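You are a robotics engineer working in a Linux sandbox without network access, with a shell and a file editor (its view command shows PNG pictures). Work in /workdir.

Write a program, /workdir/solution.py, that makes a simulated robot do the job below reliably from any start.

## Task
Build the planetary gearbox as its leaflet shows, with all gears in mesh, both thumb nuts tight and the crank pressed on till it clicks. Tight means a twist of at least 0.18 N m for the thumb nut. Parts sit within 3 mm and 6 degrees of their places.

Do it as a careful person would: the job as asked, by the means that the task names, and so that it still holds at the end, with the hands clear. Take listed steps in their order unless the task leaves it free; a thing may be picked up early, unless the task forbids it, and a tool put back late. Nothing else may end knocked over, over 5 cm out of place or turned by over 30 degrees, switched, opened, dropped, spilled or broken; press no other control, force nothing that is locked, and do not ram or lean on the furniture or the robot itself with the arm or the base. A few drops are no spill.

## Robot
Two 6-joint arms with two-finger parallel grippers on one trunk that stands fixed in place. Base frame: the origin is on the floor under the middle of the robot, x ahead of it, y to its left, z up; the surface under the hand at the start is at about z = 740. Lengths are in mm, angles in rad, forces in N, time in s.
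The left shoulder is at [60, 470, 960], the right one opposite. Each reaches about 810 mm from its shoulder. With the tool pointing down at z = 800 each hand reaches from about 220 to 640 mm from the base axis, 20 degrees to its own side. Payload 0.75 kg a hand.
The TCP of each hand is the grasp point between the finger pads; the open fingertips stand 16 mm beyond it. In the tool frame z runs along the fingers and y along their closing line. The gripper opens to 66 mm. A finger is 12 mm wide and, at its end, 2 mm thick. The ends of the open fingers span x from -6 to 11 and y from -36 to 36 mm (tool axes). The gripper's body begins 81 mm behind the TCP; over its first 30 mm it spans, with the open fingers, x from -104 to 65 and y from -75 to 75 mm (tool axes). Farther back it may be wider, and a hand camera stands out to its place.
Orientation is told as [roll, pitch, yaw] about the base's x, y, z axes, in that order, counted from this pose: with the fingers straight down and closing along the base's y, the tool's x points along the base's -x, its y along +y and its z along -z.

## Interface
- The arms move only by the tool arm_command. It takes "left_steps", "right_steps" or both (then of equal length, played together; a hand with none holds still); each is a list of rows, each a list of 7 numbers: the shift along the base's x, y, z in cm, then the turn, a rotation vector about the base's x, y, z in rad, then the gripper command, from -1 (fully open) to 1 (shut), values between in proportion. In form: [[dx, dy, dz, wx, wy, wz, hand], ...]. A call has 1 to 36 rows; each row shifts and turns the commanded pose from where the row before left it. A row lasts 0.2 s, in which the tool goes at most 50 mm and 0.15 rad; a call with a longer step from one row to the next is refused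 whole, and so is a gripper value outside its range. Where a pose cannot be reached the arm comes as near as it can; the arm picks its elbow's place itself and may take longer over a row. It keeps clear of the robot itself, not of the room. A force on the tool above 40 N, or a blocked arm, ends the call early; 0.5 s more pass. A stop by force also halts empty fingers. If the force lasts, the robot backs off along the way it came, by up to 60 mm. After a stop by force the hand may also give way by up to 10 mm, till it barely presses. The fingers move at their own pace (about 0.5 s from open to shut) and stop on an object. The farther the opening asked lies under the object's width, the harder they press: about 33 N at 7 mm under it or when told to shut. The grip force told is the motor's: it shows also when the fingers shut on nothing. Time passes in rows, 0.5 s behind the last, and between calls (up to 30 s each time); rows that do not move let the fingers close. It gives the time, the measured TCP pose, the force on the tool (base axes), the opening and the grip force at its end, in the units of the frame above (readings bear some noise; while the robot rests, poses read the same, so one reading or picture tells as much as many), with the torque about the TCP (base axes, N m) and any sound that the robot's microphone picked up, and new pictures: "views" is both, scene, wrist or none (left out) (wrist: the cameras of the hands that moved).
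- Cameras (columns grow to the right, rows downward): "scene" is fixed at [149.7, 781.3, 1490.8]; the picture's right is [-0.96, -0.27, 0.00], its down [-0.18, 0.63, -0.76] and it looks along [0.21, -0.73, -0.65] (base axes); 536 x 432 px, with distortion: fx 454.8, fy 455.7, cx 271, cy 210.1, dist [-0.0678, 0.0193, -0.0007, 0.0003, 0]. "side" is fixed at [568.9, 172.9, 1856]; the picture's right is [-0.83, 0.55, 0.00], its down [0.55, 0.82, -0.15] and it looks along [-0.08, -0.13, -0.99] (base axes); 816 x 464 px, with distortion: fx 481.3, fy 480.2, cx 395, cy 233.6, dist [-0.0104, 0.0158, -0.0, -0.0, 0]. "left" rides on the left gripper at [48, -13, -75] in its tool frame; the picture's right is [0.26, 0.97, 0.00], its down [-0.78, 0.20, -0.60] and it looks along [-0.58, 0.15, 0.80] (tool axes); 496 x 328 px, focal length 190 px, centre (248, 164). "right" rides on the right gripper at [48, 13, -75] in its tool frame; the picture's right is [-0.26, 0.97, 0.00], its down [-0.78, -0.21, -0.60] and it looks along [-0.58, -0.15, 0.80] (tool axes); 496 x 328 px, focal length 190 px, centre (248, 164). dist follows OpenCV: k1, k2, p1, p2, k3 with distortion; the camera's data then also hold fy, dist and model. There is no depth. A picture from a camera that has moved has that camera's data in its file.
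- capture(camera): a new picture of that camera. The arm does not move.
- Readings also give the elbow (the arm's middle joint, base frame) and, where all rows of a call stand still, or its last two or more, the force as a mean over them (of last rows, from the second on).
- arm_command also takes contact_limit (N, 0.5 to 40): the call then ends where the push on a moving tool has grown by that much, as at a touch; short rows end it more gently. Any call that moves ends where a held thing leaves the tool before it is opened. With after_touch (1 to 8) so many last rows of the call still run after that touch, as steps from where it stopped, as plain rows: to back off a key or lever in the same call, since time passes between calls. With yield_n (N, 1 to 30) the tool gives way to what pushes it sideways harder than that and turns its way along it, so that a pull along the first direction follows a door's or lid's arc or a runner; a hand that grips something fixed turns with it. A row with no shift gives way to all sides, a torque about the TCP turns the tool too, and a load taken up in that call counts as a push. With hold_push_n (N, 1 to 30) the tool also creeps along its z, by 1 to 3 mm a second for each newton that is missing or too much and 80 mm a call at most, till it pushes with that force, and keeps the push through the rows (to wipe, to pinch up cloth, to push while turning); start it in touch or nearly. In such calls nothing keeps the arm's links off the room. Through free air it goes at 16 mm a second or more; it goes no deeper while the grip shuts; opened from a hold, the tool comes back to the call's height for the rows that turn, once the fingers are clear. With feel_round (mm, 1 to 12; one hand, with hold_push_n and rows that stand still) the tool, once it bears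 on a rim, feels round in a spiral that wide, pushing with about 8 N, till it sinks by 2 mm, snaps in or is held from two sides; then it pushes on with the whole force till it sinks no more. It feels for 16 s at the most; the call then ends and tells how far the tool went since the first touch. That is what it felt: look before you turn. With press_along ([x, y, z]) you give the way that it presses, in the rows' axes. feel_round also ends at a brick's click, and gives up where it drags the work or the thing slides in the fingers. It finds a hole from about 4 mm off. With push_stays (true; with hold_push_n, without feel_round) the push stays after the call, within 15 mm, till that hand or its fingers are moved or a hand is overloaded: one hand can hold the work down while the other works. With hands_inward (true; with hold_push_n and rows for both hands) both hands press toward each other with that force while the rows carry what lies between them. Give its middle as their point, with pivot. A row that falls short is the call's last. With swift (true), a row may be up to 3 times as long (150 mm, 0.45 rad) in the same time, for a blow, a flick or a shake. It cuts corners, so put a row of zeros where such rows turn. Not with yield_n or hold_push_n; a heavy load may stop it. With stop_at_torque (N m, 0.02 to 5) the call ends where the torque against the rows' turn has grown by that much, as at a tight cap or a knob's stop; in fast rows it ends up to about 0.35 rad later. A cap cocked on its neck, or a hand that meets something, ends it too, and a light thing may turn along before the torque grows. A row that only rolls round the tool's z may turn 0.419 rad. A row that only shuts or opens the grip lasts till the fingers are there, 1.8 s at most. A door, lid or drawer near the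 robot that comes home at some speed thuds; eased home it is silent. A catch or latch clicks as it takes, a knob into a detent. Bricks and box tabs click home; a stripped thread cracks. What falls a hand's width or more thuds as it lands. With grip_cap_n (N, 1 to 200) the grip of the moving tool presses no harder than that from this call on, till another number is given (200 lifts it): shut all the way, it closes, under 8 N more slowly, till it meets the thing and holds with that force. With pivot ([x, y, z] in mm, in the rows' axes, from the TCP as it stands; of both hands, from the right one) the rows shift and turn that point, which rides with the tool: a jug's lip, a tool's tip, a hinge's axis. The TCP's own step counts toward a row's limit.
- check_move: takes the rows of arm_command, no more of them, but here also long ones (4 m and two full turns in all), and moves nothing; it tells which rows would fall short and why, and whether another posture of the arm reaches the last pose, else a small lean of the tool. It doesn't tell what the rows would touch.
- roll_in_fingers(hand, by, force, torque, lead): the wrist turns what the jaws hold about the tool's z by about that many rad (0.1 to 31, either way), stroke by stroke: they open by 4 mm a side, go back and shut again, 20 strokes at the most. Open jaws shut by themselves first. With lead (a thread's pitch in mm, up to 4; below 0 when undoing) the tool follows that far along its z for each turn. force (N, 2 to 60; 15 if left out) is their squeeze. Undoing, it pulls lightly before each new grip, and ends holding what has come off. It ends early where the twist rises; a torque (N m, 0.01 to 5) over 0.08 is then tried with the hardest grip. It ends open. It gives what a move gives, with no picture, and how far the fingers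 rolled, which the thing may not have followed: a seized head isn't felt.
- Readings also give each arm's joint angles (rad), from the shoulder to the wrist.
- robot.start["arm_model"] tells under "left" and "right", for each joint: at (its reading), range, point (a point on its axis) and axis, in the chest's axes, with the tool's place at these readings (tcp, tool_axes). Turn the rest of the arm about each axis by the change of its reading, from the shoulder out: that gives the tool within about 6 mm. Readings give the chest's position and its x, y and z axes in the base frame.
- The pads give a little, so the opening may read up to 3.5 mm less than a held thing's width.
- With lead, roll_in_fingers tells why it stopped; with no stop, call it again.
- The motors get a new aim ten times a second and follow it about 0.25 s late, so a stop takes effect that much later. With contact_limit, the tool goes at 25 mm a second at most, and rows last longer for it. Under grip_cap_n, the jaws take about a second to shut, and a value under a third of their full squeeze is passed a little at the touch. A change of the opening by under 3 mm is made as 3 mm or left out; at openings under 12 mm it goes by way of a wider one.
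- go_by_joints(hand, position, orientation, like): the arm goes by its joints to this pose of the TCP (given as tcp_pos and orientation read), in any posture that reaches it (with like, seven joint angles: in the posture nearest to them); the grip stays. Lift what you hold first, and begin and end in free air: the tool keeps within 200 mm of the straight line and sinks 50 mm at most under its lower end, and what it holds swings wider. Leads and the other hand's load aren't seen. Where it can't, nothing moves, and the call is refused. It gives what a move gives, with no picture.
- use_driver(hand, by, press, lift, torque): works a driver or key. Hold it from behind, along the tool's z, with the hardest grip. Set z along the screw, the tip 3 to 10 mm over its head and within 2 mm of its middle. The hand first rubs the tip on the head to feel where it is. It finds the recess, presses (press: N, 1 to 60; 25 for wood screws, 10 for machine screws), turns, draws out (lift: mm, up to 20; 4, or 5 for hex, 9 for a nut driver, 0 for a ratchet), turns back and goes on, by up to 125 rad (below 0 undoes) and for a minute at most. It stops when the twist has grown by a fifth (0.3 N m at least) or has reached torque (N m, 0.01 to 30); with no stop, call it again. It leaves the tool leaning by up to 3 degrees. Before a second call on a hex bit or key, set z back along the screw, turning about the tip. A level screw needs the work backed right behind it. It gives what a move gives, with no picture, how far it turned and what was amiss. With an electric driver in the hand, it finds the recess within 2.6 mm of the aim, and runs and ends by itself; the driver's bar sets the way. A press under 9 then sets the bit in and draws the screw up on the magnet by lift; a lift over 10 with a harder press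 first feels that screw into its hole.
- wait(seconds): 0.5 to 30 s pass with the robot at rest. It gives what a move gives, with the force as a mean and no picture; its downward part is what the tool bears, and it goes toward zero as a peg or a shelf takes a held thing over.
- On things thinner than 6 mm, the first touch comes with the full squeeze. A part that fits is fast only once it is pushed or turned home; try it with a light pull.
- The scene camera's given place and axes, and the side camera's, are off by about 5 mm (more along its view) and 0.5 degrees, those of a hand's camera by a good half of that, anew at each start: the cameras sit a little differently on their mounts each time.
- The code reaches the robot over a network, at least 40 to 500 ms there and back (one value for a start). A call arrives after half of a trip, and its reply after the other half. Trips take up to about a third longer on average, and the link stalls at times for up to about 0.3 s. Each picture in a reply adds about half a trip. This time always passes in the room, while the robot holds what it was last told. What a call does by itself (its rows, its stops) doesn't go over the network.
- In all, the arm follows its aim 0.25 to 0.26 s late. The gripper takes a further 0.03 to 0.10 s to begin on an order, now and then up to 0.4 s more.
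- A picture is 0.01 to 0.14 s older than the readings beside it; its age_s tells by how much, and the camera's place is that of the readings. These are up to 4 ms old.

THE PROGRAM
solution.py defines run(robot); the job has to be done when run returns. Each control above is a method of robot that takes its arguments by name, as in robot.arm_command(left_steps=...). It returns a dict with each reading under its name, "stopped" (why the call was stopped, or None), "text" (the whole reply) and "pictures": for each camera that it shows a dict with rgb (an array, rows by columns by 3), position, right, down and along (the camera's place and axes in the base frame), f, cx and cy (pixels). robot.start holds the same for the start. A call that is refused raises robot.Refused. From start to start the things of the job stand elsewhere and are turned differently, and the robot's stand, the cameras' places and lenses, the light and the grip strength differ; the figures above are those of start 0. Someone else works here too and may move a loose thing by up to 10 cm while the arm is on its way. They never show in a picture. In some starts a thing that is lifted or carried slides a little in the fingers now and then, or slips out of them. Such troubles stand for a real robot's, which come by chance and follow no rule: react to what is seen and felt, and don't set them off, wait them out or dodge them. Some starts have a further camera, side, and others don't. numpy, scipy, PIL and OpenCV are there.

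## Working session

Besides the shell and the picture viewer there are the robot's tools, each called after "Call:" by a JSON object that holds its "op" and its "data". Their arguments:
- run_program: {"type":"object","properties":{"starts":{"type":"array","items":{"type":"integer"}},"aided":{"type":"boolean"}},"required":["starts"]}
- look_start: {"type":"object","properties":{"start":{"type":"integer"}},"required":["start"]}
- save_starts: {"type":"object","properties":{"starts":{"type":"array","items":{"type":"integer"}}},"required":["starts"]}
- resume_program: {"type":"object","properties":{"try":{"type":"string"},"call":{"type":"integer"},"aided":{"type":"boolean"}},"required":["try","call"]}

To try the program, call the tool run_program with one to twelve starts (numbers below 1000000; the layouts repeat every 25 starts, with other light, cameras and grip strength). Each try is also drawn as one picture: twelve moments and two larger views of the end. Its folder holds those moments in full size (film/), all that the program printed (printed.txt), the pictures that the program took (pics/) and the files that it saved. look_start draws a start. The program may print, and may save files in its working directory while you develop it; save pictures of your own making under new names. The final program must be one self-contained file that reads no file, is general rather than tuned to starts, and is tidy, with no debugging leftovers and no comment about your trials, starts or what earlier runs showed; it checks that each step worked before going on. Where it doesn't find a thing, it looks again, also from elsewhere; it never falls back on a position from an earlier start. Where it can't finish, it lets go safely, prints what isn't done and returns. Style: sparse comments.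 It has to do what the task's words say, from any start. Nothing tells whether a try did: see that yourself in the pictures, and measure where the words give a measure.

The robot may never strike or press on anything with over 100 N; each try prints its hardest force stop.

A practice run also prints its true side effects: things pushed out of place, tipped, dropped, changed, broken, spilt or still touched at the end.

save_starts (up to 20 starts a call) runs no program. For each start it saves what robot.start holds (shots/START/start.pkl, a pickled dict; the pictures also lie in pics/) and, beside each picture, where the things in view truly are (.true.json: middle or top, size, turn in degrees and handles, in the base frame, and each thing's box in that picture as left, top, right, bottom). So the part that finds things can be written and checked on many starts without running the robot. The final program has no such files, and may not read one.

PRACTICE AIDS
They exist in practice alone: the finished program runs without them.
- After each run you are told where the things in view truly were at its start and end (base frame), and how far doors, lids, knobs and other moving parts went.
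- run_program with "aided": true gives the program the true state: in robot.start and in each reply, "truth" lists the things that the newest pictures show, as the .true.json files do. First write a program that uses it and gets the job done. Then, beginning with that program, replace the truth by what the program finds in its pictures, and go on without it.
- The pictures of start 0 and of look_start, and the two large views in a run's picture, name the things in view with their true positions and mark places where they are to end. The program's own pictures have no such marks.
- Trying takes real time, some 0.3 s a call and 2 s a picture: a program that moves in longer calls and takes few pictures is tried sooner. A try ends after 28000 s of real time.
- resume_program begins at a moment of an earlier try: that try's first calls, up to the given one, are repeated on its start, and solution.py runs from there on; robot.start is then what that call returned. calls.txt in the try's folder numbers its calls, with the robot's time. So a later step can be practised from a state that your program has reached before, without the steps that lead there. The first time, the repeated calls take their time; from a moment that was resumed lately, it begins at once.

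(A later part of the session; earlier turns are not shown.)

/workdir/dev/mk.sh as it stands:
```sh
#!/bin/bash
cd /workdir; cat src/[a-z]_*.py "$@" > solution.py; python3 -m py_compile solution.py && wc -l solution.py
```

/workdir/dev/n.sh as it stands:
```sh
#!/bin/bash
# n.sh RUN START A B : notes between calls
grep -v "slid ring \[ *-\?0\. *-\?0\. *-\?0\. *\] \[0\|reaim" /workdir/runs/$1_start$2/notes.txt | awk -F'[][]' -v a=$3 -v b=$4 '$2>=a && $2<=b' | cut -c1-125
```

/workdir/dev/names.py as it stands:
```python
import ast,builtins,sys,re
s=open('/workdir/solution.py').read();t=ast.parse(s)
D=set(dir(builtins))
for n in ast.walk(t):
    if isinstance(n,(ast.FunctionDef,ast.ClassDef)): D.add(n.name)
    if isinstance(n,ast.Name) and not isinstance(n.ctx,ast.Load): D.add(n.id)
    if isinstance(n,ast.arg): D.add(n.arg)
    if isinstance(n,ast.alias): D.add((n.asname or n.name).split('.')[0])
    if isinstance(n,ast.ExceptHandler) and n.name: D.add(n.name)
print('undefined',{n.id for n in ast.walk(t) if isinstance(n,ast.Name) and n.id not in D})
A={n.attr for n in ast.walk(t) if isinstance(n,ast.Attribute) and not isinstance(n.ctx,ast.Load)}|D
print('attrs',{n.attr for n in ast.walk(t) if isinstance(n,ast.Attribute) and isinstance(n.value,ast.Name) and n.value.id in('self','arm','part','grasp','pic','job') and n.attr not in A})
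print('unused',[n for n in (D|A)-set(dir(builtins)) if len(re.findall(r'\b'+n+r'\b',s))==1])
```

```bash
cd /workdir; grep -H "STOP" runs/0[2345]*/notes.txt | grep -v "feel\|contact\|touch" | cut -c1-190 | grep -v "robot's body" | head -40
```

```text
runs/030_start1/notes.txt:[225] STOP stopped in row 5 (right hand): it sank and bears again, or is held from two sides; the commanded pose is now the measured one
runs/030_start1/notes.txt:[305] STOP stopped in row 5 (right hand): it sank and bears again, or is held from two sides; the commanded pose is now the measured one
runs/030_start2/notes.txt:[215] STOP stopped in row 1 (right hand): the force on the tool passed its limit at 40 N (the readings are from after the stop); the commande
runs/030_start3/notes.txt:[110] STOP stopped in row 3 (right hand): the held thing left the tool; the commanded pose is now the measured one
runs/031_start1/notes.txt:[345] STOP stopped in row 5 (right hand): it sank and bears again, or is held from two sides; the commanded pose is now the measured one
runs/031_start1/notes.txt:[627] STOP stopped in row 5 (right hand): it sank and bears again, or is held from two sides; the commanded pose is now the measured one
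runs/031_start1/notes.txt:[660] STOP stopped in row 5 (right hand): it sank and bears again, or is held from two sides; the commanded pose is now the measured one
runs/031_start2/notes.txt:[254] STOP stopped in row 5 (left hand): it sank and bears again, or is held from two sides; the commanded pose is now the measured one
runs/031_start2/notes.txt:[379] STOP stopped in row 5 (right hand): it sank and bears again, or is held from two sides; the commanded pose is now the measured one
runs/031_start2/notes.txt:[634] STOP stopped in row 5 (right hand): it sank and bears again, or is held from two sides; the commanded pose is now the measured one
runs/031_start3/notes.txt:[412] STOP stopped in row 5 (right hand): it sank and bears again, or is held from two sides; the commanded pose is now the measured one
runs/031_start3/notes.txt:[767] STOP stopped in row 5 (right hand): it sank and bears again, or is held from two sides; the commanded pose is now the measured one
runs/032_start4/notes.txt:[550] STOP stopped in row 5 (right hand): it sank and bears again, or is held from two sides; the commanded pose is now the measured one
runs/032_start5/notes.txt:[291] STOP stopped in row 5 (right hand): it sank and bears again, or is held from two sides; the commanded pose is now the measured one
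runs/032_start5/notes.txt:[347] STOP stopped in row 5 (right hand): it sank and bears again, or is held from two sides; the commanded pose is now the measured one
runs/032_start5/notes.txt:[590] STOP stopped in row 5 (right hand): it sank and bears again, or is held from two sides; the commanded pose is now the measured one
runs/032_start5/notes.txt:[624] STOP stopped in row 5 (left hand): it sank and bears again, or is held from two sides; the commanded pose is now the measured one
runs/032_start7/notes.txt:[266] STOP stopped in row 5 (right hand): it sank and bears again, or is held from two sides; the commanded pose is now the measured one
runs/032_start7/notes.txt:[389] STOP stopped in row 5 (left hand): it sank and bears again, or is held from two sides; the commanded pose is now the measured one
runs/032_start7/notes.txt:[538] STOP stopped in row 5 (right hand): it sank and bears again, or is held from two sides; the commanded pose is now the measured one
runs/032_start8/notes.txt:[206] STOP stopped in row 5 (right hand): it sank and bears again, or is held from two sides; the commanded pose is now the measured one
runs/032_start8/notes.txt:[410] STOP stopped in row 5 (right hand): it sank and bears again, or is held from two sides; the commanded pose is now the measured one
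runs/032_start8/notes.txt:[497] STOP stopped in row 1 (left hand): the force on the tool changed by as much as was asked; the commanded pose now lies on the row's line
runs/032_start8/notes.txt:[650] STOP stopped in row 5 (right hand): it sank and bears again, or is held from two sides; the commanded pose is now the measured one
runs/032_start8/notes.txt:[718] STOP stopped in row 5 (left hand): it sank and bears again, or is held from two sides; the commanded pose is now the measured one
runs/032_start9/notes.txt:[383] STOP stopped in row 5 (left hand): it sank and bears again, or is held from two sides; the commanded pose is now the measured one
runs/032_start9/notes.txt:[596] STOP stopped in row 5 (right hand): it sank and bears again, or is held from two sides; the commanded pose is now the measured one
runs/032_start9/notes.txt:[667] STOP stopped in row 5 (left hand): it sank and bears again, or is held from two sides; the commanded pose is now the measured one
runs/035_start10/notes.txt:[101] STOP stopped in row 5 (left hand): the held thing left the tool; the commanded pose is now the measured one
runs/035_start10/notes.txt:[225] STOP stopped in row 5 (right hand): it sank and bears again, or is held from two sides; the commanded pose is now the measured one
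runs/035_start10/notes.txt:[254] STOP stopped in row 5 (right hand): it sank and bears again, or is held from two sides; the commanded pose is now the measured one
runs/035_start10/notes.txt:[464] STOP stopped in row 5 (right hand): it sank and bears again, or is held from two sides; the commanded pose is now the measured one
runs/035_start10/notes.txt:[506] STOP stopped in row 9 (left hand): the held thing left the tool; the commanded pose is now the measured one
runs/035_start10/notes.txt:[796] STOP stopped in row 5 (right hand): it sank and bears again, or is held from two sides; the commanded pose is now the measured one
runs/035_start10/notes.txt:[814] STOP stopped in row 5 (right hand): it sank and bears again, or is held from two sides; the commanded pose is now the measured one
runs/035_start11/notes.txt:[197] STOP stopped in row 5 (right hand): it sank and bears again, or is held from two sides; the commanded pose is now the measured one
runs/035_start11/notes.txt:[226] STOP stopped in row 5 (left hand): it sank and bears again, or is held from two sides; the commanded pose is now the measured one
runs/035_start11/notes.txt:[322] STOP stopped in row 5 (right hand): it sank and bears again, or is held from two sides; the commanded pose is now the measured one
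runs/035_start12/notes.txt:[455] STOP stopped in row 5 (right hand): it sank and bears again, or is held from two sides; the commanded pose is now the measured one
runs/035_start12/notes.txt:[512] STOP stopped in row 10 (left hand): the held thing left the tool; the commanded pose is now the measured one
```

```bash
cd /workdir; for f in $(grep -l "left the tool" runs/0[2345]*/notes.txt); do awk -v f=$(basename $(dirname $f)) '/ pick /{p=$3} /left the tool/{print f, $1, p}' $f; done; echo; for f in runs/0[345]*/notes.txt; do grep -c " pick " $f; done | awk '{s+=$1} END{print s, "picks"}'
```

```text
030_start3 [110] bearing
030_start3 [110] bearing
035_start10 [101] ring
035_start10 [101] ring
035_start10 [506] ring
035_start10 [506] ring
035_start12 [512] red
035_start12 [512] red
035_start12 [601] ring
035_start12 [601] ring
041_start15 [405] ring
041_start15 [405] ring
041_start15 [457] ring
041_start15 [457] ring
041_start17 [353] red
041_start17 [353] red
041_start19 [210] green
041_start19 [210] green
043_start23 [175] green
043_start23 [175] green
047_start29 [866] planet
047_start29 [866] planet

1149 picks
```

```bash
cd /workdir; dev/mk.sh dev/wrap.py dev/t8.py; python3 dev/names.py; df -h /workdir | tail -1; du -sh runs
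```

```text
2001 solution.py
undefined set()
attrs set()
unused ['traceback', 'persistent_load', 'os', 'tag', '__getattr__', 'persistent_id', 'reducer_override', 'FIRST']
/dev/vda        252G   14G   68G  17% /
12G	runs
```

Call:
{"op": "run_program", "data": {"starts": [40,41,42,43,44,45,46,47,48,49]}}

```text
start 40: the program ran to its end; ended at 2350 s after 1100 calls; force stops 0; side effects: none; picture: runs/049_start40/film.png
truly, at the start (base frame, mm): gearbox base middle [554.0, -36.0, 786.0], turned 39.0 degrees; thrust bearing middle [409.0, 122.0, 744.0], turned -55.0 degrees; pulley carrier middle [657.0, -375.0, 755.0], turned -106.0 degrees; geared carrier middle [495.0, -189.0, 756.0], turned 64.0 degrees; ring gear middle [553.0, 161.0, 750.0], turned -50.0 degrees; ring gear middle [354.0, 318.0, 750.0], turned -10.0 degrees; planet gear middle [488.0, -453.0, 747.0], turned 6.0 degrees; planet gear middle [593.0, -185.0, 747.0], turned -125.0 degrees; planet gear middle [308.0, -349.0, 747.0], turned -39.0 degrees; planet gear middle [541.0, -350.0, 747.0], turned -132.0 degrees; planet gear middle [389.0, -202.0, 747.0], turned -35.0 degrees; planet gear middle [315.0, -201.0, 747.0], turned 48.0 degrees; sun gear middle [584.0, -245.0, 758.0], turned -105.0 degrees; bridge bar middle [278.0, 115.0, 744.0], turned -88.0 degrees; thumb nut middle [551.0, 340.0, 747.0], turned 147.0 degrees; thumb nut middle [674.0, 371.0, 747.0], turned -128.0 degrees
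truly, at the end (base frame, mm): gearbox base middle [351.0, 7.0, 786.0], turned 35.0 degrees; thrust bearing middle [351.0, 7.0, 754.0], turned -161.0 degrees; pulley carrier middle [351.0, 0.0, 774.0], turned -86.0 degrees; geared carrier middle [357.0, 8.0, 792.0], turned 8.0 degrees; ring gear middle [351.0, 7.0, 801.0], turned -146.0 degrees; ring gear middle [351.0, 7.0, 781.0], turned -146.0 degrees; planet gear middle [376.0, 24.0, 783.0], turned 16.0 degrees; planet gear middle [340.0, -20.0, 803.0], turned -108.0 degrees; planet gear middle [332.0, 31.0, 803.0], turned -18.0 degrees; planet gear middle [324.0, 20.0, 783.0], turned 167.0 degrees; planet gear middle [353.0, -23.0, 783.0], turned 17.0 degrees; planet gear middle [380.0, 11.0, 803.0], turned 11.0 degrees; sun gear middle [350.0, 7.0, 814.0], turned -131.0 degrees; bridge bar middle [351.0, 8.0, 815.0], turned -146.0 degrees; thumb nut middle [402.0, 42.0, 826.0], turned 43.0 degrees; thumb nut middle [299.0, -28.0, 826.0], turned 127.0 degrees
[227] TROUBLE the planet isn't where it was | [1096] heard snap [ 2.6 -4.1 27.2] | DONE

start 41: the program ran to its end; ended at 2812 s after 1233 calls; force stops 0; side effects: none; picture: runs/049_start41/film.png
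truly, at the start (base frame, mm): gearbox base middle [421.0, 13.0, 786.0], turned -89.0 degrees; thrust bearing middle [573.0, 93.0, 744.0], turned 16.0 degrees; pulley carrier middle [461.0, -135.0, 755.0], turned -92.0 degrees; geared carrier middle [558.0, -76.0, 756.0], turned 59.0 degrees; ring gear middle [524.0, 198.0, 750.0], turned -13.0 degrees; ring gear middle [301.0, 214.0, 750.0], turned -91.0 degrees; planet gear middle [358.0, -414.0, 747.0], turned 63.0 degrees; planet gear middle [530.0, -252.0, 747.0], turned -83.0 degrees; planet gear middle [278.0, -375.0, 747.0], turned -130.0 degrees; planet gear middle [348.0, -171.0, 747.0], turned 152.0 degrees; planet gear middle [437.0, -325.0, 747.0], turned -9.0 degrees; planet gear middle [674.0, -227.0, 747.0], turned 64.0 degrees; sun gear middle [595.0, -180.0, 758.0], turned 137.0 degrees; bridge bar middle [271.0, -61.0, 744.0], turned -7.0 degrees; thumb nut middle [472.0, 337.0, 747.0], turned -71.0 degrees; thumb nut middle [374.0, 383.0, 747.0], turned -92.0 degrees
truly, at the end (base frame, mm): gearbox base middle [331.0, 17.0, 786.0], turned -131.0 degrees; thrust bearing middle [331.0, 17.0, 754.0], turned -26.0 degrees; pulley carrier middle [330.0, 10.0, 774.0], turned -101.0 degrees; geared carrier middle [332.0, 24.0, 792.0], turned 80.0 degrees; ring gear middle [331.0, 17.0, 781.0], turned -131.0 degrees; ring gear middle [331.0, 17.0, 801.0], turned 49.0 degrees; planet gear middle [308.0, 36.0, 783.0], turned 4.0 degrees; planet gear middle [325.0, -13.0, 783.0], turned -26.0 degrees; planet gear middle [336.0, 46.0, 803.0], turned -60.0 degrees; planet gear middle [359.0, 26.0, 783.0], turned 123.0 degrees; planet gear middle [303.0, 6.0, 803.0], turned -60.0 degrees; planet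 gear middle [354.0, -2.0, 803.0], turned -180.0 degrees; sun gear middle [331.0, 17.0, 814.0], turned 146.0 degrees; bridge bar middle [331.0, 16.0, 815.0], turned -130.0 degrees; thumb nut middle [372.0, 64.0, 826.0], turned -157.0 degrees; thumb nut middle [291.0, -30.0, 826.0], turned -172.0 degrees
[423] slid ring [-0.3 -0.3 -0.3] [ 0.2  0.3 -2.7] | [439] slid ring [-0.2 -0.   0.8] [-2.3 -9.6 -0.5] | [477] TROUBLE the ring has turned too far in the fingers | [557] slid ring [-0.2 -0.3 -0.4] [-0.7 -0.8 -2.5] | [1229] heard snap [-0.9 -3.9 23.9] | DONE

start 42: the program ran to its end; ended at 2378 s after 1078 calls; force stops 0; side effects: none; picture: runs/049_start42/film.png
truly, at the start (base frame, mm): gearbox base middle [480.0, 89.0, 786.0], turned -98.0 degrees; thrust bearing middle [580.0, 99.0, 744.0], turned -177.0 degrees; pulley carrier middle [621.0, -61.0, 755.0], turned -14.0 degrees; geared carrier middle [339.0, -34.0, 756.0], turned 131.0 degrees; ring gear middle [568.0, 267.0, 750.0], turned -92.0 degrees; ring gear middle [369.0, 321.0, 750.0], turned -35.0 degrees; planet gear middle [528.0, -138.0, 747.0], turned -13.0 degrees; planet gear middle [377.0, -119.0, 747.0], turned 166.0 degrees; planet gear middle [613.0, -270.0, 747.0], turned 23.0 degrees; planet gear middle [635.0, -345.0, 747.0], turned 41.0 degrees; planet gear middle [306.0, 70.0, 747.0], turned 42.0 degrees; planet gear middle [410.0, -187.0, 747.0], turned 99.0 degrees; sun gear middle [376.0, -333.0, 758.0], turned -168.0 degrees; bridge bar middle [313.0, 179.0, 744.0], turned -178.0 degrees; thumb nut middle [636.0, 47.0, 747.0], turned -36.0 degrees; thumb nut middle [501.0, 394.0, 747.0], turned 109.0 degrees
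truly, at the end (base frame, mm): gearbox base middle [330.0, 9.0, 786.0], turned -134.0 degrees; thrust bearing middle [330.0, 9.0, 754.0], turned 98.0 degrees; pulley carrier middle [335.0, 4.0, 774.0], turned -42.0 degrees; geared carrier middle [324.0, 13.0, 792.0], turned 144.0 degrees; ring gear middle [330.0, 9.0, 801.0], turned -134.0 degrees; ring gear middle [330.0, 9.0, 781.0], turned -134.0 degrees; planet gear middle [357.0, 20.0, 803.0], turned -45.0 degrees; planet gear middle [336.0, 38.0, 783.0], turned 177.0 degrees; planet gear middle [326.0, -21.0, 803.0], turned -105.0 degrees; planet gear middle [305.0, 26.0, 803.0], turned 74.0 degrees; planet gear middle [352.0, -11.0, 783.0], turned -64.0 degrees; planet gear middle [301.0, 0.0, 783.0], turned 57.0 degrees; sun gear middle [330.0, 9.0, 814.0], turned -103.0 degrees; bridge bar middle [330.0, 8.0, 815.0], turned 46.0 degrees; thumb nut middle [287.0, -35.0, 826.0], turned -141.0 degrees; thumb nut middle [373.0, 53.0, 826.0], turned 31.0 degrees
[75] TROUBLE the planet isn't where it was | [284] slid ring [ 0.7 -0.3 -0. ] [ 0.3  0.2 -1.9] | [1074] heard snap [ 0.6  1.6 23.2] | DONE

start 43: the program ran to its end; ended at 2449 s after 1105 calls; force stops 0; side effects: none; picture: runs/049_start43/film.png
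truly, at the start (base frame, mm): gearbox base middle [482.0, 10.0, 786.0], turned -2.0 degrees; thrust bearing middle [540.0, -354.0, 744.0], turned -28.0 degrees; pulley carrier middle [613.0, -161.0, 755.0], turned -83.0 degrees; geared carrier middle [346.0, -152.0, 756.0], turned -92.0 degrees; ring gear middle [537.0, 164.0, 750.0], turned -5.0 degrees; ring gear middle [356.0, 266.0, 750.0], turned -164.0 degrees; planet gear middle [384.0, -447.0, 747.0], turned -147.0 degrees; planet gear middle [568.0, -91.0, 747.0], turned 5.0 degrees; planet gear middle [637.0, -332.0, 747.0], turned -82.0 degrees; planet gear middle [563.0, -272.0, 747.0], turned -15.0 degrees; planet gear middle [300.0, -57.0, 747.0], turned 24.0 degrees; planet gear middle [296.0, -222.0, 747.0], turned 17.0 degrees; sun gear middle [428.0, -339.0, 758.0], turned 9.0 degrees; bridge bar middle [308.0, 111.0, 744.0], turned -137.0 degrees; thumb nut middle [618.0, 34.0, 747.0], turned -155.0 degrees; thumb nut middle [614.0, 276.0, 747.0], turned -87.0 degrees
truly, at the end (base frame, mm): gearbox base middle [337.0, 10.0, 786.0], turned 24.0 degrees; thrust bearing middle [336.0, 10.0, 754.0], turned 10.0 degrees; pulley carrier middle [342.0, 6.0, 774.0], turned -35.0 degrees; geared carrier middle [337.0, 3.0, 792.0], turned -93.0 degrees; ring gear middle [337.0, 10.0, 801.0], turned -156.0 degrees; ring gear middle [337.0, 10.0, 781.0], turned 24.0 degrees; planet gear middle [361.0, -7.0, 783.0], turned 158.0 degrees; planet gear middle [312.0, 26.0, 803.0], turned 92.0 degrees; planet gear middle [335.0, -20.0, 803.0], turned -26.0 degrees; planet gear middle [310.0, -3.0, 783.0], turned -23.0 degrees; planet gear middle [339.0, 40.0, 783.0], turned 67.0 degrees; planet gear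 middle [364.0, 23.0, 803.0], turned 4.0 degrees; sun gear middle [337.0, 10.0, 814.0], turned 67.0 degrees; bridge bar middle [337.0, 10.0, 815.0], turned -156.0 degrees; thumb nut middle [280.0, -16.0, 826.0], turned 151.0 degrees; thumb nut middle [393.0, 35.0, 826.0], turned 166.0 degrees
[134] STOP stopped in row 12 (right hand): the held thing left the tool; the commanded pose is now the measured one | [134] TROUBLE the right arm was stopped on its way: stopped in row 12 (right hand): the held thing left the tool; the commanded pose is now the measured one | [224] slid ring [8.4 0.7 0. ] [-0.  -0.1 10. ] | [234] slid ring [-0.3 -0.1 -1.1] [-1.1 -1.9  3. ] | [337] TROUBLE the planet isn't where it was | [1101] heard snap [-2.7 -2.8 20.1] | DONE

start 44: the program ran to its end; ended at 2522 s after 1143 calls; force stops 0; side effects: none; picture: runs/049_start44/film.png
truly, at the start (base frame, mm): gearbox base middle [518.0, 33.0, 786.0], turned 116.0 degrees; thrust bearing middle [341.0, -295.0, 744.0], turned 57.0 degrees; pulley carrier middle [571.0, -150.0, 755.0], turned 11.0 degrees; geared carrier middle [328.0, -81.0, 756.0], turned -52.0 degrees; ring gear middle [540.0, 219.0, 750.0], turned -89.0 degrees; ring gear middle [349.0, 192.0, 750.0], turned -91.0 degrees; planet gear middle [581.0, -285.0, 747.0], turned 141.0 degrees; planet gear middle [421.0, -336.0, 747.0], turned 79.0 degrees; planet gear middle [495.0, -150.0, 747.0], turned 49.0 degrees; planet gear middle [509.0, -261.0, 747.0], turned -136.0 degrees; planet gear middle [284.0, -311.0, 747.0], turned -57.0 degrees; planet gear middle [465.0, -470.0, 747.0], turned 173.0 degrees; sun gear middle [387.0, -234.0, 758.0], turned -99.0 degrees; bridge bar middle [341.0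, 36.0, 744.0], turned 159.0 degrees; thumb nut middle [672.0, 255.0, 747.0], turned -62.0 degrees; thumb nut middle [566.0, 371.0, 747.0], turned -14.0 degrees
truly, at the end (base frame, mm): gearbox base middle [327.0, 12.0, 786.0], turned 31.0 degrees; thrust bearing middle [327.0, 11.0, 754.0], turned 56.0 degrees; pulley carrier middle [327.0, 4.0, 774.0], turned -87.0 degrees; geared carrier middle [331.0, 6.0, 792.0], turned -52.0 degrees; ring gear middle [327.0, 12.0, 801.0], turned -149.0 degrees; ring gear middle [327.0, 12.0, 781.0], turned 31.0 degrees; planet gear middle [298.0, 7.0, 803.0], turned 122.0 degrees; planet gear middle [352.0, 28.0, 783.0], turned 73.0 degrees; planet gear middle [338.0, 39.0, 803.0], turned 62.0 degrees; planet gear middle [300.0, 25.0, 783.0], turned -17.0 degrees; planet gear middle [345.0, -12.0, 803.0], turned -118.0 degrees; planet gear middle [328.0, -18.0, 783.0], turned -108.0 degrees; sun gear middle [327.0, 12.0, 814.0], turned -91.0 degrees; bridge bar middle [327.0, 11.0, 815.0], turned 31.0 degrees; thumb nut middle [274.0, -20.0, 826.0], turned -67.0 degrees; thumb nut middle [381.0, 43.0, 826.0], turned 175.0 degrees
[461] slid ring [ 0.2 -0.1  0.5] [-0.2 -4.  -1.8] | [1139] heard snap [ 3.9  4.7 23.8] | DONE

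start 45: the program ran to its end; ended at 2846 s after 1420 calls; force stops 0; side effects: none; picture: runs/049_start45/film.png
truly, at the start (base frame, mm): gearbox base middle [381.0, 129.0, 786.0], turned 67.0 degrees; thrust bearing middle [307.0, 257.0, 744.0], turned 96.0 degrees; pulley carrier middle [430.0, -41.0, 755.0], turned 3.0 degrees; geared carrier middle [553.0, 86.0, 756.0], turned -33.0 degrees; ring gear middle [524.0, 326.0, 750.0], turned 1.0 degrees; ring gear middle [333.0, 398.0, 750.0], turned 122.0 degrees; planet gear middle [411.0, -164.0, 747.0], turned 169.0 degrees; planet gear middle [240.0, -169.0, 747.0], turned 71.0 degrees; planet gear middle [223.0, -95.0, 747.0], turned 76.0 degrees; planet gear middle [505.0, -264.0, 747.0], turned 61.0 degrees; planet gear middle [247.0, 130.0, 747.0], turned -42.0 degrees; planet gear middle [373.0, -262.0, 747.0], turned -106.0 degrees; sun gear middle [566.0, -109.0, 758.0], turned -168.0 degrees; bridge bar middle [269.0, -29.0, 744.0], turned -7.0 degrees; thumb nut middle [512.0, 454.0, 747.0], turned -150.0 degrees; thumb nut middle [548.0, 205.0, 747.0], turned -75.0 degrees
truly, at the end (base frame, mm): gearbox base middle [323.0, 5.0, 786.0], turned 47.0 degrees; thrust bearing middle [323.0, 5.0, 754.0], turned 58.0 degrees; pulley carrier middle [329.0, 7.0, 774.0], turned 18.0 degrees; geared carrier middle [329.0, 4.0, 792.0], turned -12.0 degrees; ring gear middle [322.0, 5.0, 801.0], turned -133.0 degrees; ring gear middle [323.0, 5.0, 781.0], turned 47.0 degrees; planet gear middle [316.0, -24.0, 783.0], turned -149.0 degrees; planet gear middle [302.0, -17.0, 803.0], turned 121.0 degrees; planet gear middle [313.0, 34.0, 803.0], turned 151.0 degrees;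 planet gear middle [300.0, 25.0, 783.0], turned 3.0 degrees; planet gear middle [351.0, -1.0, 803.0], turned -60.0 degrees; sun gear middle [322.0, 5.0, 814.0], turned -161.0 degrees; bridge bar middle [322.0, 5.0, 815.0], turned 47.0 degrees; thumb nut middle [365.0, 50.0, 826.0], turned 92.0 degrees; thumb nut middle [280.0, -40.0, 826.0], turned -150.0 degrees; hand crank middle [312.0, -6.0, 837.0], turned -133.0 degrees
[51] TROUBLE the green isn't where it was | [217] slid green [ 1.   0.2 -1.3] [-1.2 10.  -0.3] | [306] slid ring [-0.4 -0.2 -0.3] [-0.8 -1.2 -3.4] | [508] slid ring [ 0.  -0.2 -0.8] [ 0.1 -0.  -2.5] | [586] STOP stopped in row 20 (right hand): the held thing left the tool; the commanded pose is now the measured one | [586] TROUBLE the right arm was stopped on its way: stopped in row 20 (right hand): the held thing left the tool; the commanded pose is now the measured one | [776] slid bridge [ 0.1 -0.   6.2] [-0.3  0.7 -0.3] | [887] slid bridge [ 0.6 -0.  -1.4] [-0.1 -4.5 -0.1] | [912] TROUBLE the bridge doesn't go in | [1416] heard snap [ 2.3  4.  22.9] | DONE

start 46: the program ran to its end; ended at 2074 s after 933 calls; force stops 0; side effects: none; picture: runs/049_start46/film.png
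truly, at the start (base frame, mm): gearbox base middle [480.0, -152.0, 786.0], turned -90.0 degrees; thrust bearing middle [599.0, -152.0, 744.0], turned -41.0 degrees; pulley carrier middle [606.0, -381.0, 755.0], turned -135.0 degrees; geared carrier middle [447.0, -402.0, 756.0], turned -29.0 degrees; ring gear middle [529.0, 98.0, 750.0], turned 85.0 degrees; ring gear middle [372.0, 80.0, 750.0], turned 2.0 degrees; planet gear middle [317.0, -446.0, 747.0], turned 34.0 degrees; planet gear middle [673.0, -234.0, 747.0], turned -115.0 degrees; planet gear middle [390.0, -502.0, 747.0], turned -99.0 degrees; planet gear middle [492.0, -588.0, 747.0], turned 21.0 degrees; planet gear middle [604.0, -581.0, 747.0], turned -44.0 degrees; planet gear middle [531.0, -296.0, 747.0], turned 22.0 degrees; sun gear middle [320.0, -19.0, 758.0], turned 165.0 degrees; bridge bar middle [347.0, -218.0, 744.0], turned -61.0 degrees; thumb nut middle [584.0, -42.0, 747.0], turned -156.0 degrees; thumb nut middle [511.0, 216.0, 747.0], turned 129.0 degrees
truly, at the end (base frame, mm): gearbox base middle [341.0, -8.0, 786.0], turned -131.0 degrees; thrust bearing middle [341.0, -8.0, 754.0], turned -19.0 degrees; pulley carrier middle [340.0, -15.0, 774.0], turned -97.0 degrees; geared carrier middle [347.0, -4.0, 792.0], turned 29.0 degrees; ring gear middle [341.0, -8.0, 801.0], turned 50.0 degrees; ring gear middle [341.0, -8.0, 781.0], turned 50.0 degrees; planet gear middle [315.0, 7.0, 803.0], turned 165.0 degrees; planet gear middle [368.0, 7.0, 803.0], turned -104.0 degrees; planet gear middle [369.0, 4.0, 783.0], turned 89.0 degrees; planet gear middle [318.0, 10.0, 783.0], turned -179.0 degrees; planet gear middle [340.0, -38.0, 803.0], turned 45.0 degrees; planet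 gear middle [337.0, -37.0, 783.0], turned -90.0 degrees; sun gear middle [341.0, -8.0, 814.0], turned 179.0 degrees; bridge bar middle [341.0, -7.0, 815.0], turned -131.0 degrees; thumb nut middle [301.0, -55.0, 826.0], turned 169.0 degrees; thumb nut middle [381.0, 39.0, 826.0], turned 47.0 degrees
[929] heard snap [ 2.8  4.8 22.5] | DONE

start 47: the program ran to its end; ended at 2535 s after 1136 calls; force stops 0; side effects: none; picture: runs/049_start47/film.png
truly, at the start (base frame, mm): gearbox base middle [523.0, -102.0, 786.0], turned 78.0 degrees; thrust bearing middle [401.0, -251.0, 744.0], turned -135.0 degrees; pulley carrier middle [637.0, -304.0, 755.0], turned 104.0 degrees; geared carrier middle [483.0, -259.0, 756.0], turned 61.0 degrees; ring gear middle [607.0, 174.0, 750.0], turned -91.0 degrees; ring gear middle [398.0, 122.0, 750.0], turned 0.0 degrees; planet gear middle [714.0, -474.0, 747.0], turned -53.0 degrees; planet gear middle [427.0, -459.0, 747.0], turned 48.0 degrees; planet gear middle [392.0, -339.0, 747.0], turned 119.0 degrees; planet gear middle [339.0, -438.0, 747.0], turned 19.0 degrees; planet gear middle [650.0, -160.0, 747.0], turned -159.0 degrees; planet gear middle [362.0, -191.0, 747.0], turned -86.0 degrees; sun gear middle [733.0, -291.0, 758.0], turned -85.0 degrees; bridge bar middle [374.0, -51.0, 744.0], turned -90.0 degrees; thumb nut middle [622.0, 287.0, 747.0], turned -60.0 degrees; thumb nut middle [505.0, 270.0, 747.0], turned 82.0 degrees
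truly, at the end (base frame, mm): gearbox base middle [356.0, -9.0, 786.0], turned 57.0 degrees; thrust bearing middle [356.0, -9.0, 754.0], turned -83.0 degrees; pulley carrier middle [362.0, -7.0, 774.0], turned 28.0 degrees; geared carrier middle [356.0, -3.0, 792.0], turned 91.0 degrees; ring gear middle [356.0, -9.0, 801.0], turned -123.0 degrees; ring gear middle [356.0, -9.0, 781.0], turned 57.0 degrees; planet gear middle [356.0, 20.0, 803.0], turned 34.0 degrees; planet gear middle [355.0, -40.0, 783.0], turned -51.0 degrees; planet gear middle [331.0, -25.0, 803.0], turned 126.0 degrees; planet gear middle [383.0, 5.0, 783.0], turned -138.0 degrees; planet gear middle [383.0, -24.0, 803.0], turned -114.0 degrees; planet gear middle [331.0, 6.0, 783.0], turned 12.0 degrees; sun gear middle [356.0, -10.0, 814.0], turned -78.0 degrees; bridge bar middle [356.0, -10.0, 815.0], turned -123.0 degrees; thumb nut middle [323.0, -62.0, 826.0], turned -151.0 degrees; thumb nut middle [390.0, 43.0, 826.0], turned 86.0 degrees
[87] slid ring [0.7 0.2 4.9] [ 0.4  2.1 -3.8] | [416] slid ring [-0.5 -0.  -0.3] [ 0.3  0.5 -2.7] | [446] TROUBLE the planet isn't where it was | [1132] heard snap [-1.1 -2.4 20.3] | DONE

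start 48: the program ran to its end; ended at 2213 s after 1046 calls; force stops 0; side effects: none; picture: runs/049_start48/film.png
truly, at the start (base frame, mm): gearbox base middle [506.0, 110.0, 786.0], turned 4.0 degrees; thrust bearing middle [270.0, 106.0, 744.0], turned 79.0 degrees; pulley carrier middle [408.0, -397.0, 755.0], turned 73.0 degrees; geared carrier middle [461.0, -75.0, 756.0], turned -79.0 degrees; ring gear middle [519.0, 266.0, 750.0], turned 89.0 degrees; ring gear middle [338.0, 341.0, 750.0], turned 31.0 degrees; planet gear middle [565.0, -74.0, 747.0], turned -101.0 degrees; planet gear middle [473.0, -267.0, 747.0], turned -47.0 degrees; planet gear middle [343.0, 6.0, 747.0], turned -13.0 degrees; planet gear middle [241.0, -174.0, 747.0], turned 61.0 degrees; planet gear middle [399.0, 12.0, 747.0], turned 2.0 degrees; planet gear middle [319.0, -201.0, 747.0], turned -59.0 degrees; sun gear middle [428.0, -194.0, 758.0], turned 141.0 degrees; bridge bar middle [297.0, 161.0, 744.0], turned -177.0 degrees; thumb nut middle [630.0, 311.0, 747.0], turned -86.0 degrees; thumb nut middle [358.0, 216.0, 747.0], turned -24.0 degrees
truly, at the end (base frame, mm): gearbox base middle [332.0, 5.0, 786.0], turned 24.0 degrees; thrust bearing middle [332.0, 5.0, 754.0], turned 106.0 degrees; pulley carrier middle [326.0, 9.0, 774.0], turned 146.0 degrees; geared carrier middle [338.0, 2.0, 792.0], turned -30.0 degrees; ring gear middle [332.0, 5.0, 801.0], turned 24.0 degrees; ring gear middle [332.0, 5.0, 781.0], turned -156.0 degrees; planet gear middle [331.0, 35.0, 803.0], turned -123.0 degrees; planet gear middle [329.0, -25.0, 783.0], turned 7.0 degrees; planet gear middle [358.0, 18.0, 783.0], turned -24.0 degrees; planet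 gear middle [306.0, -10.0, 803.0], turned 59.0 degrees; planet gear middle [307.0, 22.0, 783.0], turned 7.0 degrees; planet gear middle [357.0, -10.0, 803.0], turned -124.0 degrees; sun gear middle [332.0, 5.0, 814.0], turned 168.0 degrees; bridge bar middle [332.0, 5.0, 815.0], turned -155.0 degrees; thumb nut middle [276.0, -20.0, 826.0], turned 87.0 degrees; thumb nut middle [389.0, 31.0, 826.0], turned -124.0 degrees
[1042] heard snap [ 2.5  4.1 20.8] | DONE

start 49: the program ran to its end; ended at 2841 s after 1261 calls; force stops 0; side effects: none; picture: runs/049_start49/film.png
truly, at the start (base frame, mm): gearbox base middle [617.0, 36.0, 786.0], turned 168.0 degrees; thrust bearing middle [424.0, -60.0, 744.0], turned 24.0 degrees; pulley carrier middle [756.0, -325.0, 755.0], turned -53.0 degrees; geared carrier middle [474.0, -154.0, 756.0], turned 9.0 degrees; ring gear middle [646.0, 209.0, 750.0], turned 24.0 degrees; ring gear middle [461.0, 202.0, 750.0], turned -4.0 degrees; planet gear middle [691.0, -169.0, 747.0], turned -167.0 degrees; planet gear middle [358.0, -91.0, 747.0], turned -120.0 degrees; planet gear middle [490.0, -334.0, 747.0], turned -67.0 degrees; planet gear middle [567.0, -284.0, 747.0], turned -101.0 degrees; planet gear middle [546.0, -96.0, 747.0], turned -167.0 degrees; planet gear middle [483.0, 64.0, 747.0], turned 73.0 degrees; sun gear middle [314.0, -162.0, 758.0], turned 93.0 degrees; bridge bar middle [374.0, 46.0, 744.0], turned 142.0 degrees; thumb nut middle [652.0, 375.0, 747.0], turned -136.0 degrees; thumb nut middle [520.0, 383.0, 747.0], turned 174.0 degrees
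truly, at the end (base frame, mm): gearbox base middle [364.0, 16.0, 786.0], turned -163.0 degrees; pulley carrier middle [363.0, 9.0, 774.0], turned -99.0 degrees; geared carrier middle [370.0, 19.0, 792.0], turned 28.0 degrees; ring gear middle [364.0, 16.0, 801.0], turned -163.0 degrees; ring gear middle [365.0, 16.0, 781.0], turned -163.0 degrees; planet gear middle [390.0, 29.0, 803.0], turned -141.0 degrees; planet gear middle [359.0, -14.0, 783.0], turned -4.0 degrees; planet gear middle [339.0, 31.0, 803.0], turned -19.0 degrees; planet gear middle [363.0, -15.0, 803.0], turned 69.0 degrees; planet gear middle [392.0, 26.0, 783.0], turned 147.0 degrees; sun gear middle [364.0, 16.0, 814.0], turned 60.0 degrees; bridge bar middle [364.0, 16.0, 815.0], turned -163.0 degrees; thumb nut middle [305.0, -2.0, 826.0], turned 91.0 degrees; thumb nut middle [424.0, 34.0, 826.0], turned 65.0 degrees; hand crank middle [354.0, 5.0, 837.0], turned -133.0 degrees; teal t-shirt middle [553.0, -730.0, 770.0], its own corners (two of the hem, then the upper outer ends) [[476.0, -709.0, 742.0], [542.0, -759.0, 744.0], [541.0, -816.0, 741.0], [498.0, -641.0, 741.0]], the middle of its top edge [652.0, -755.0, 749.0], 18% lying open
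[211] slid green [0.3 0.1 0.6] [ 0.4 -6.6  0.2] | [212] TROUBLE the green can't be put down there | [215] slid green [-0.4 -0.1  0. ] [-0.6  7.7  0.9] | [337] slid ring [-0.1 -0.3 -1. ] [-1.   1.9 -2.9] | [510] slid ring [ 8.2 -0.9 -1.7] [-2.   0.  -9.8] | [529] slid ring [8.4 0.7 0. ] [-0. -0. 10.] | [1257] heard snap [ 1.3  2.  23.6] | DONE
```

```bash
cd /workdir; dev/n.sh 049 45 570 1010 | cut -c1-170 | head -90
```

```text
[573] lower planet short -1.2 miss [-0.7  0.6] F [-6.7 10.8  1.2]
[573] inserted planet [ 0.4 -1.3  5.8]
[577] stands planet -1.4 True score 0.57 [ 0.2 -0.2] None
[577] STEP 12 the planet
[585] pick planet right lean 12 at [227.  -94.9 739.4] w 32.2 cost 4.2
[586] STOP stopped in row 20 (right hand): the held thing left the tool; the commanded pose is now the measured one
[586] TROUBLE the right arm was stopped on its way: stopped in row 20 (right hand): the held thing left the tool; the command
[630] search 17 []
[637] pick planet right lean 0 at [ 352.3 -235.9  739.9] w 31.8 cost 1.0
[652] lower planet short 0.2 miss [-1.   0.7] F [0.6 0.2 4.3]
[652] inserted planet [ 0.4 -0.6  8.7]
[656] stands planet 0.2 True score 0.53 [-0.2  1.4] None
[656] STEP 13 the sun
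[665] pick sun right lean -12 at [ 570.2 -106.3  739.5] w 16.4 cost 2.6
[671] lower sun short -0.6 miss [0.9 0.5] F [-2.7 -1.4  6.1]
[674] put [ 455.  -124.6  740. ]
[682] pick sun right lean 0 at [ 453.6 -124.2  739.2] w 16.4 cost 1.1
[693] lower sun short 12.7 miss [-1.2 -1.8] F [ 1.3  2.2 13. ]
[698] lower sun short 12.5 miss [-1.  -2.3] F [-1.6 -1.3  8.4]
[707] lower sun short 12.6 miss [-0.6 -2.1] F [-0.3  0.3  8.8]
[712] lower sun short 12.5 miss [-0.7 -2.3] F [-4.  -6.5  9.5]
[721] lower sun short 12.6 miss [-0.  -0.9] F [ 0.8  2.5 10.8]
[726] lower sun short 12.7 miss [-0.  -1.4] F [-6.1 -7.8  7.5]
[742] lower sun short 7.7 miss [-0.2 -0. ] F [-1.9 -3.9  6.9]
[744] lower sun short -0.9 miss [-0.9  0.6] F [2.7 2.9 0.2]
[744] inserted sun [-0.8 -1.2 -0.9]
[748] stands sun -0.8 True score 0.70 [-0.4 -0.5] None
[748] STEP 14 the bridge
[759] pick bridge right lean 0 at [ 483.9 -199.8  740.5] w 34.6 cost 1.1
[772] lower bridge short 20.7 miss [-1.1 -1.3] F [-1.4 -4.2  9.8]
[776] slid bridge [ 0.1 -0.   6.2] [-0.3  0.7 -0.3]
[784] lower bridge short 20.6 miss [-1.  -1.3] F [ 1.9  2.8 11.7]
[793] lower bridge short 20.4 miss [-0.5 -0.3] F [-0.6 -1.  10.2]
[808] lower bridge short 17.3 miss [-0.5 -0.4] F [-0.8 -0.7  5.5]
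[823] lower bridge short 20.4 miss [-0.2 -0.3] F [-0.5 -2.1 11.7]
[835] lower bridge short 20.3 miss [-0.8 -1.2] F [ 0.3  3.  12.7]
[846] lower bridge short 20.8 miss [-0.5 -0.8] F [-2.2 -4.2  9.5]
[854] lower bridge short 20.3 miss [-0.6 -1.4] F [-0.3 -0.9 11.7]
[870] lower bridge short 20.1 miss [-0.3 -0.1] F [-0.1 -1.1  8.8]
[885] lower bridge short 13.0 miss [-0.8 -0.7] F [ 0.9 -2.   8.6]
[887] slid bridge [ 0.6 -0.  -1.4] [-0.1 -4.5 -0.1]
[905] lower bridge short 20.5 miss [-0.2 -0.2] F [ 1.   2.8 12.8]
[912] lower bridge short 21.0 miss [-1. -1.] F [-5.5 -8.4  4.3]
[912] TROUBLE the bridge doesn't go in
[918] lower bridge short -3.5 miss [1.2 1.3] F [-4.7 -3.5  3.8]
[921] put [ 483.9 -199.8  740.5]
[965] search 17 []
[973] pick bridge right lean 0 at [ 481.4 -201.2  740.5] w 34.6 cost 1.0
[982] lower bridge short 20.4 miss [-0.8 -0.9] F [ 1.8  2.6 11.6]
[990] lower bridge short 20.8 miss [-0.9 -0.7] F [-1.  -2.6  9.5]
[1001] lower bridge short 20.5 miss [-1. -1.] F [ 1.6  3.1 11.6]
```

View /workdir/runs/049_start45/film.png

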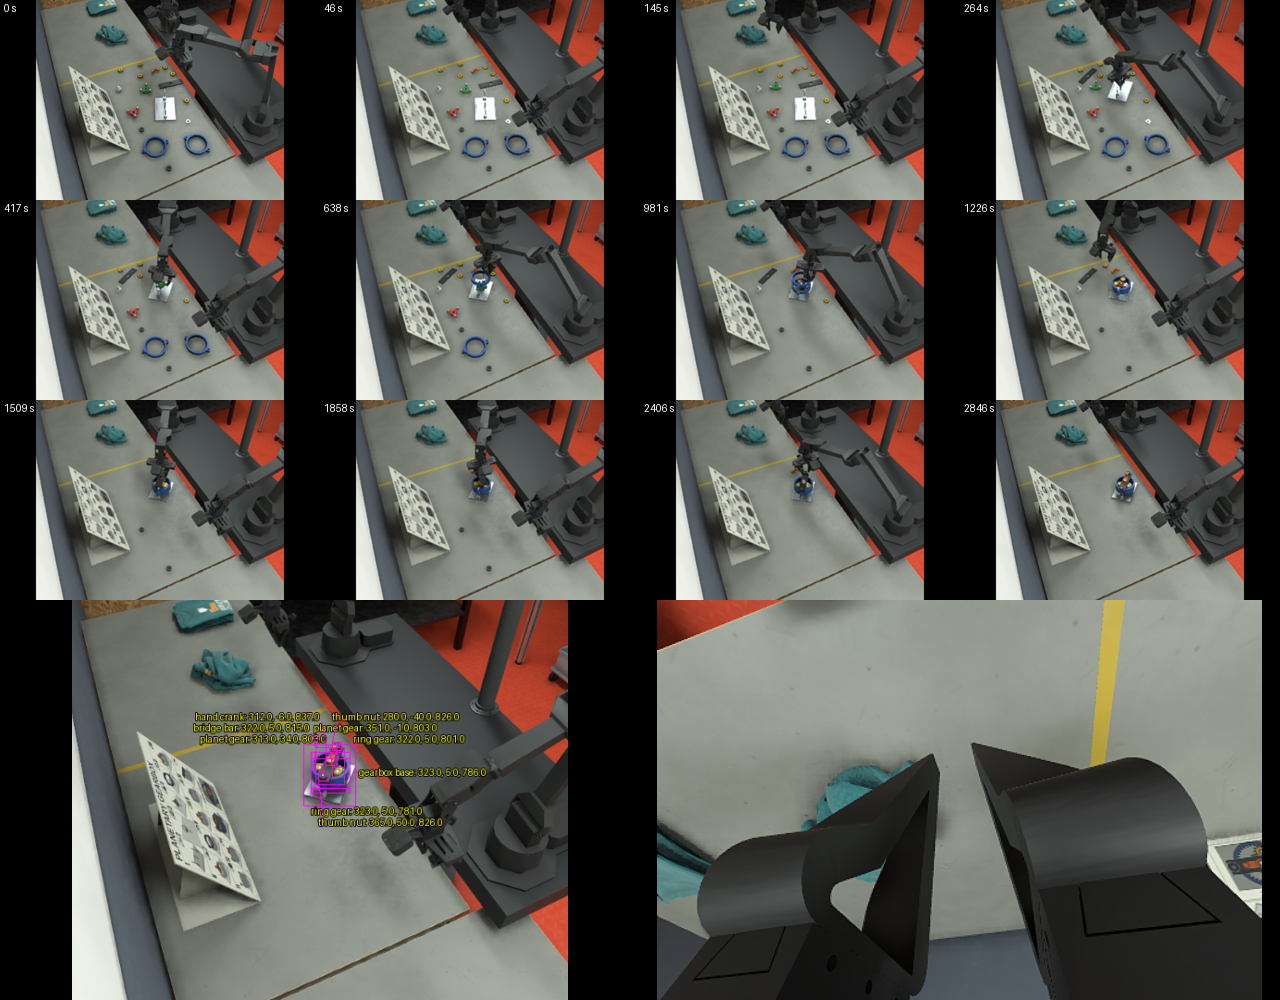

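```bash
cd /workdir; dev/n.sh 049 45 1002 1120 | cut -c1-170 | head -20; cat dev/show.py; cat dev/seg.py; cat dev/zoom.py; python3 dev/seg.py 049:45 760 795 | cut -c1-200 | head -70
```

```text
[1013] lower bridge short -0.5 miss [0.2 0.9] F [-5.3 -7.6  4.4]
[1013] inserted bridge [-1.7 -0.5 -0.6]
[1017] stands bridge -0.2 True score 0.84 [-0.   0.5] None
[1017] STEP 15 the nut
[1026] pick nut left lean 0 at [513.5 457.1 739.9] w 24.8 cost 1.0
[1041] lower nut short -0.7 miss [-0.3 -0.7] F [ 3.4 -2.8  3.1]
[1041] inserted nut [ 0.6 -0.2  5.3]
[1045] stands nut 6.6 True score 0.77 [0.4 0.1] None
[1045] STEP 16 tightening the nut
exec(open('/workdir/dev/lib.py').read())
# show.py m|r RUN:START n... : pictures with the best fit of each kind drawn
def grab(rs,ns):
    f=open(rundir(*rs.split(':'))+'/log.pkl','rb');S={};F={};n=0
    while n<=max(ns):
        try: e=pickle.load(f)
        except EOFError: break
        if e['kind']=='call':
            n=e['n']
            if n in ns and e['name']=='capture': S[n]=e
        if e['kind']=='fit' and n in ns:
            k=(n,e['parts'][0][0])
            if k not in F or e['score']>F[k]['score']: F[k]=e
    return S,F
if __name__=='__main__':
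    ims=[];lab=[];sc=float(os.environ.get('SC',1.3));rs=None;jobs=[]
    for a in sys.argv[2:]:
        if ':' in a: jobs.append((a,[]))
        else: jobs[-1][1].append(int(a))
    for rs,ns in jobs:
        S,F=grab(rs,ns)
        for n in S:
            pic=Picture(S[n]['reply']['pictures'][S[n]['args']['camera']])
            items=[(SHAPES[nm],f['T']@p) for (m,_),f in F.items() if m==n for nm,p in f['parts']] if sys.argv[1]=='m' else []
            ims.append(overlay(pic,items,box=sc));lab.append(f'{rs} {n}')
    sheet(ims,2,'/workdir/dev/v/a.png',labels=lab)
exec(open('/workdir/dev/fits.py').read().split("if __name__")[0])
# python3 dev/seg.py RUN:START A B [name]: calls, misses, truth
L=load(*sys.argv[1].split(':'));a,b=int(sys.argv[2]),int(sys.argv[3]);name=sys.argv[4] if len(sys.argv)>4 else None
np.set_printoptions(precision=1)
n=0
for e in L:
    if e['kind']=='call': n=e['n']
    if not a<=n<=b: continue
    if e['kind']=='call':
        r=e['reply']
        if e['name']=='capture':
            T=[t for t in r.get('truth') or [] if NAMES.get(t['name'])==name]
            print(n,'look',[(t['centre'],t['yaw'],t['tilt']) for t in T][:6])
        else:
            h='left' if 'left_steps' in e['args'] else 'right'
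            print(n,h[0],r[h+'_tcp_pos'],'F',r[h+'_ft_force'],'w',r[h+'_gripper_width'],(r['stopped'] or '')[30:70],r.get('heard') or '')
    elif e['kind']=='go': print('     miss',e['miss'],'q1 %.3f'%e['q'][1])
    elif e['kind']=='fit' and e['who'] in('sight','<listcomp>') and os.environ.get('FITS') and e['eye'] is not None: print('     ',e['parts'][0][0],'%.2f %.2f'%(e['score'],e['share']),(e['eye']@e['T'])[:3,3])
    elif e['kind']=='note': print('  >>',e['text'][:110])
exec(open('/workdir/dev/show.py').read().split("if __name__")[0])
# zoom.py x0 y0 x1 y1 RUN:START n... : raw and model side by side
box=list(map(int,sys.argv[1:5]));jobs=[];ims=[];lab=[]
for a in sys.argv[5:]:
    if ':' in a: jobs.append((a,[]))
    else: jobs[-1][1].append(int(a))
sc=640/(box[2]-box[0])
for rs,ns in jobs:
    S,F=grab(rs,ns)
    for n in S:
        pic=Picture(S[n]['reply']['pictures'][S[n]['args']['camera']])
        items=[(SHAPES[nm],f['T']@p) for (m,_),f in F.items() if m==n for nm,p in f['parts']]
        print(n,[(k,round(f['score'],2)) for (m,k),f in F.items() if m==n])
        for it in ([],items):
            im=np.array(overlay(pic,it,box=sc));ims.append(im[int(box[1]*sc):int(box[3]*sc),int(box[0]*sc):int(box[2]*sc)]);lab.append(f'{rs} {n}')
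sheet(ims,2,'/workdir/dev/v/a.png',labels=lab)
760 r [345.6, -5.7, 872.2] F [-5.4, -8.9, -1.4] w 34.6  
     miss [-1.  -2.4 -1.9] q1 0.810
761 look []
762 r [347.6, -3.8, 866.0] F [0.4, 1.2, 1.9] w 34.6  
     miss [0.4 1.2 0.2] q1 0.804
763 look []
764 r [348.1, -4.8, 857.2] F [-0.1, -0.5, 1.9] w 34.6  
     miss [ 0.8 -0.2  0.9] q1 0.818
765 r [346.4, -4.8, 854.4] F [1.9, 3.7, 0.4] w 34.6  
     miss [-0.9 -0.2 -1.9] q1 0.816
766 r [346.9, -6.1, 857.4] F [2.6, 0.8, 0.5] w 34.6  
     miss [-0.4 -1.5  1.2] q1 0.806
767 r [347.8, -4.6, 857.3] F [0.7, 1.6, 1.4] w 34.6  
     miss [ 0.5 -0.   1.1] q1 0.816
768 look []
769 r [346.4, -6.2, 854.6] F [-2.3, -3.9, 0.4] w 34.6  
     miss [-0.9 -1.4 -1.7] q1 0.818
770 r [347.5, -4.7, 857.2] F [-1.7, -0.8, 1.1] w 34.6  
     miss [0.2 0.1 0.9] q1 0.817
771 r [348.2, -3.8, 851.5] F [2.3, 2.7, 8.3] w 34.6  
     miss [1.  1.  2.3] q1 0.823
772 r [348.3, -3.5, 851.4] F [-1.4, -4.2, 9.8] w 34.6  
     miss [1.1 1.3 7.9] q1 0.817
  >> [772] lower bridge short 20.7 miss [-1.1 -1.3] F [-1.4 -4.2  9.8]
773 r [345.4, -6.7, 875.7] F [0.2, -1.4, -2.3] w 34.6  
     miss [-1.2 -2.1 -1.1] q1 0.794
774 look []
775 r [346.5, -4.5, 865.9] F [-2.7, -5.0, 1.2] w 34.6  
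     miss [-0.4 -0.6  0.1] q1 0.798
776 look []
  >> [776] slid bridge [ 0.1 -0.   6.2] [-0.3  0.7 -0.3]
777 r [347.5, -4.9, 857.8] F [1.6, 2.5, 1.7] w 34.6  
     miss [ 0.4 -0.1 -1.3] q1 0.808
778 look []
779 r [346.3, -4.1, 860.4] F [-1.8, -2.3, 0.5] w 34.6  
     miss [-0.9 -0.1  0.8] q1 0.814
780 r [347.7, -2.9, 859.5] F [-2.4, -3.4, 1.1] w 34.6  
     miss [ 0.5  1.1 -0.1] q1 0.819
781 r [346.7, -4.6, 860.5] F [1.4, 3.4, 1.8] w 34.6  
     miss [-0.5 -0.6  1. ] q1 0.804
782 r [347.3, -4.2, 860.3] F [-0.2, 0.6, 1.0] w 34.6  
     miss [ 0.1 -0.2  0.8] q1 0.811
783 r [347.5, -3.9, 854.9] F [0.8, 1.8, 4.9] w 34.6  
     miss [0.4 0.3 2.6] q1 0.817
784 r [348.1, -2.9, 854.6] F [1.9, 2.8, 11.7] w 34.6  
     miss [1.  1.3 7.7] q1 0.816
  >> [784] lower bridge short 20.6 miss [-1.  -1.3] F [ 1.9  2.8 11.7]
785 r [347.0, -4.0, 878.6] F [-5.2, -8.7, -0.7] w 34.6  
     miss [-0.5 -1.5 -1.5] q1 0.806
786 look []
787 r [349.0, -1.5, 870.5] F [0.3, 0.8, 1.5] w 34.6  
     miss [1.  2.2 1.4] q1 0.799
788 r [347.1, -3.5, 870.0] F [1.0, 1.4, 1.5] w 34.6  
     miss [-0.9  0.2  0.9] q1 0.791
789 look []
790 r [348.2, -3.8, 860.1] F [0.7, 0.3, 2.0] w 34.6  
     miss [ 0.3 -0.1  0.6] q1 0.797
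791 look []
792 r [348.2, -3.9, 854.6] F [-0.5, -0.2, 2.8] w 34.6  
     miss [ 0.2 -0.1  2.5] q1 0.802
793 r [348.5, -3.5, 854.4] F [-0.6, -1.0, 10.2] w 34.6  
     miss [0.5 0.3 7.8] q1 0.800
  >> [793] lower bridge short 20.4 miss [-0.5 -0.3] F [-0.6 -1.  10.2]
794 r [345.2, -6.6, 880.0] F [3.9, 5.7, -1.5] w 34.6  
     miss [-0.4 -0.7  0.1] q1 0.762
795 look []
```

```bash
cd /workdir; python3 dev/zoom.py 60 40 460 300 049:45 761 763 768 && cp dev/v/a.png dev/v/b.png
```

```text
761 [('bridge', 0.84), ('ring', 0.49)]
763 [('bridge', 0.86), ('ring', 0.52)]
768 [('bridge', 0.87), ('ring', 0.53)]
```

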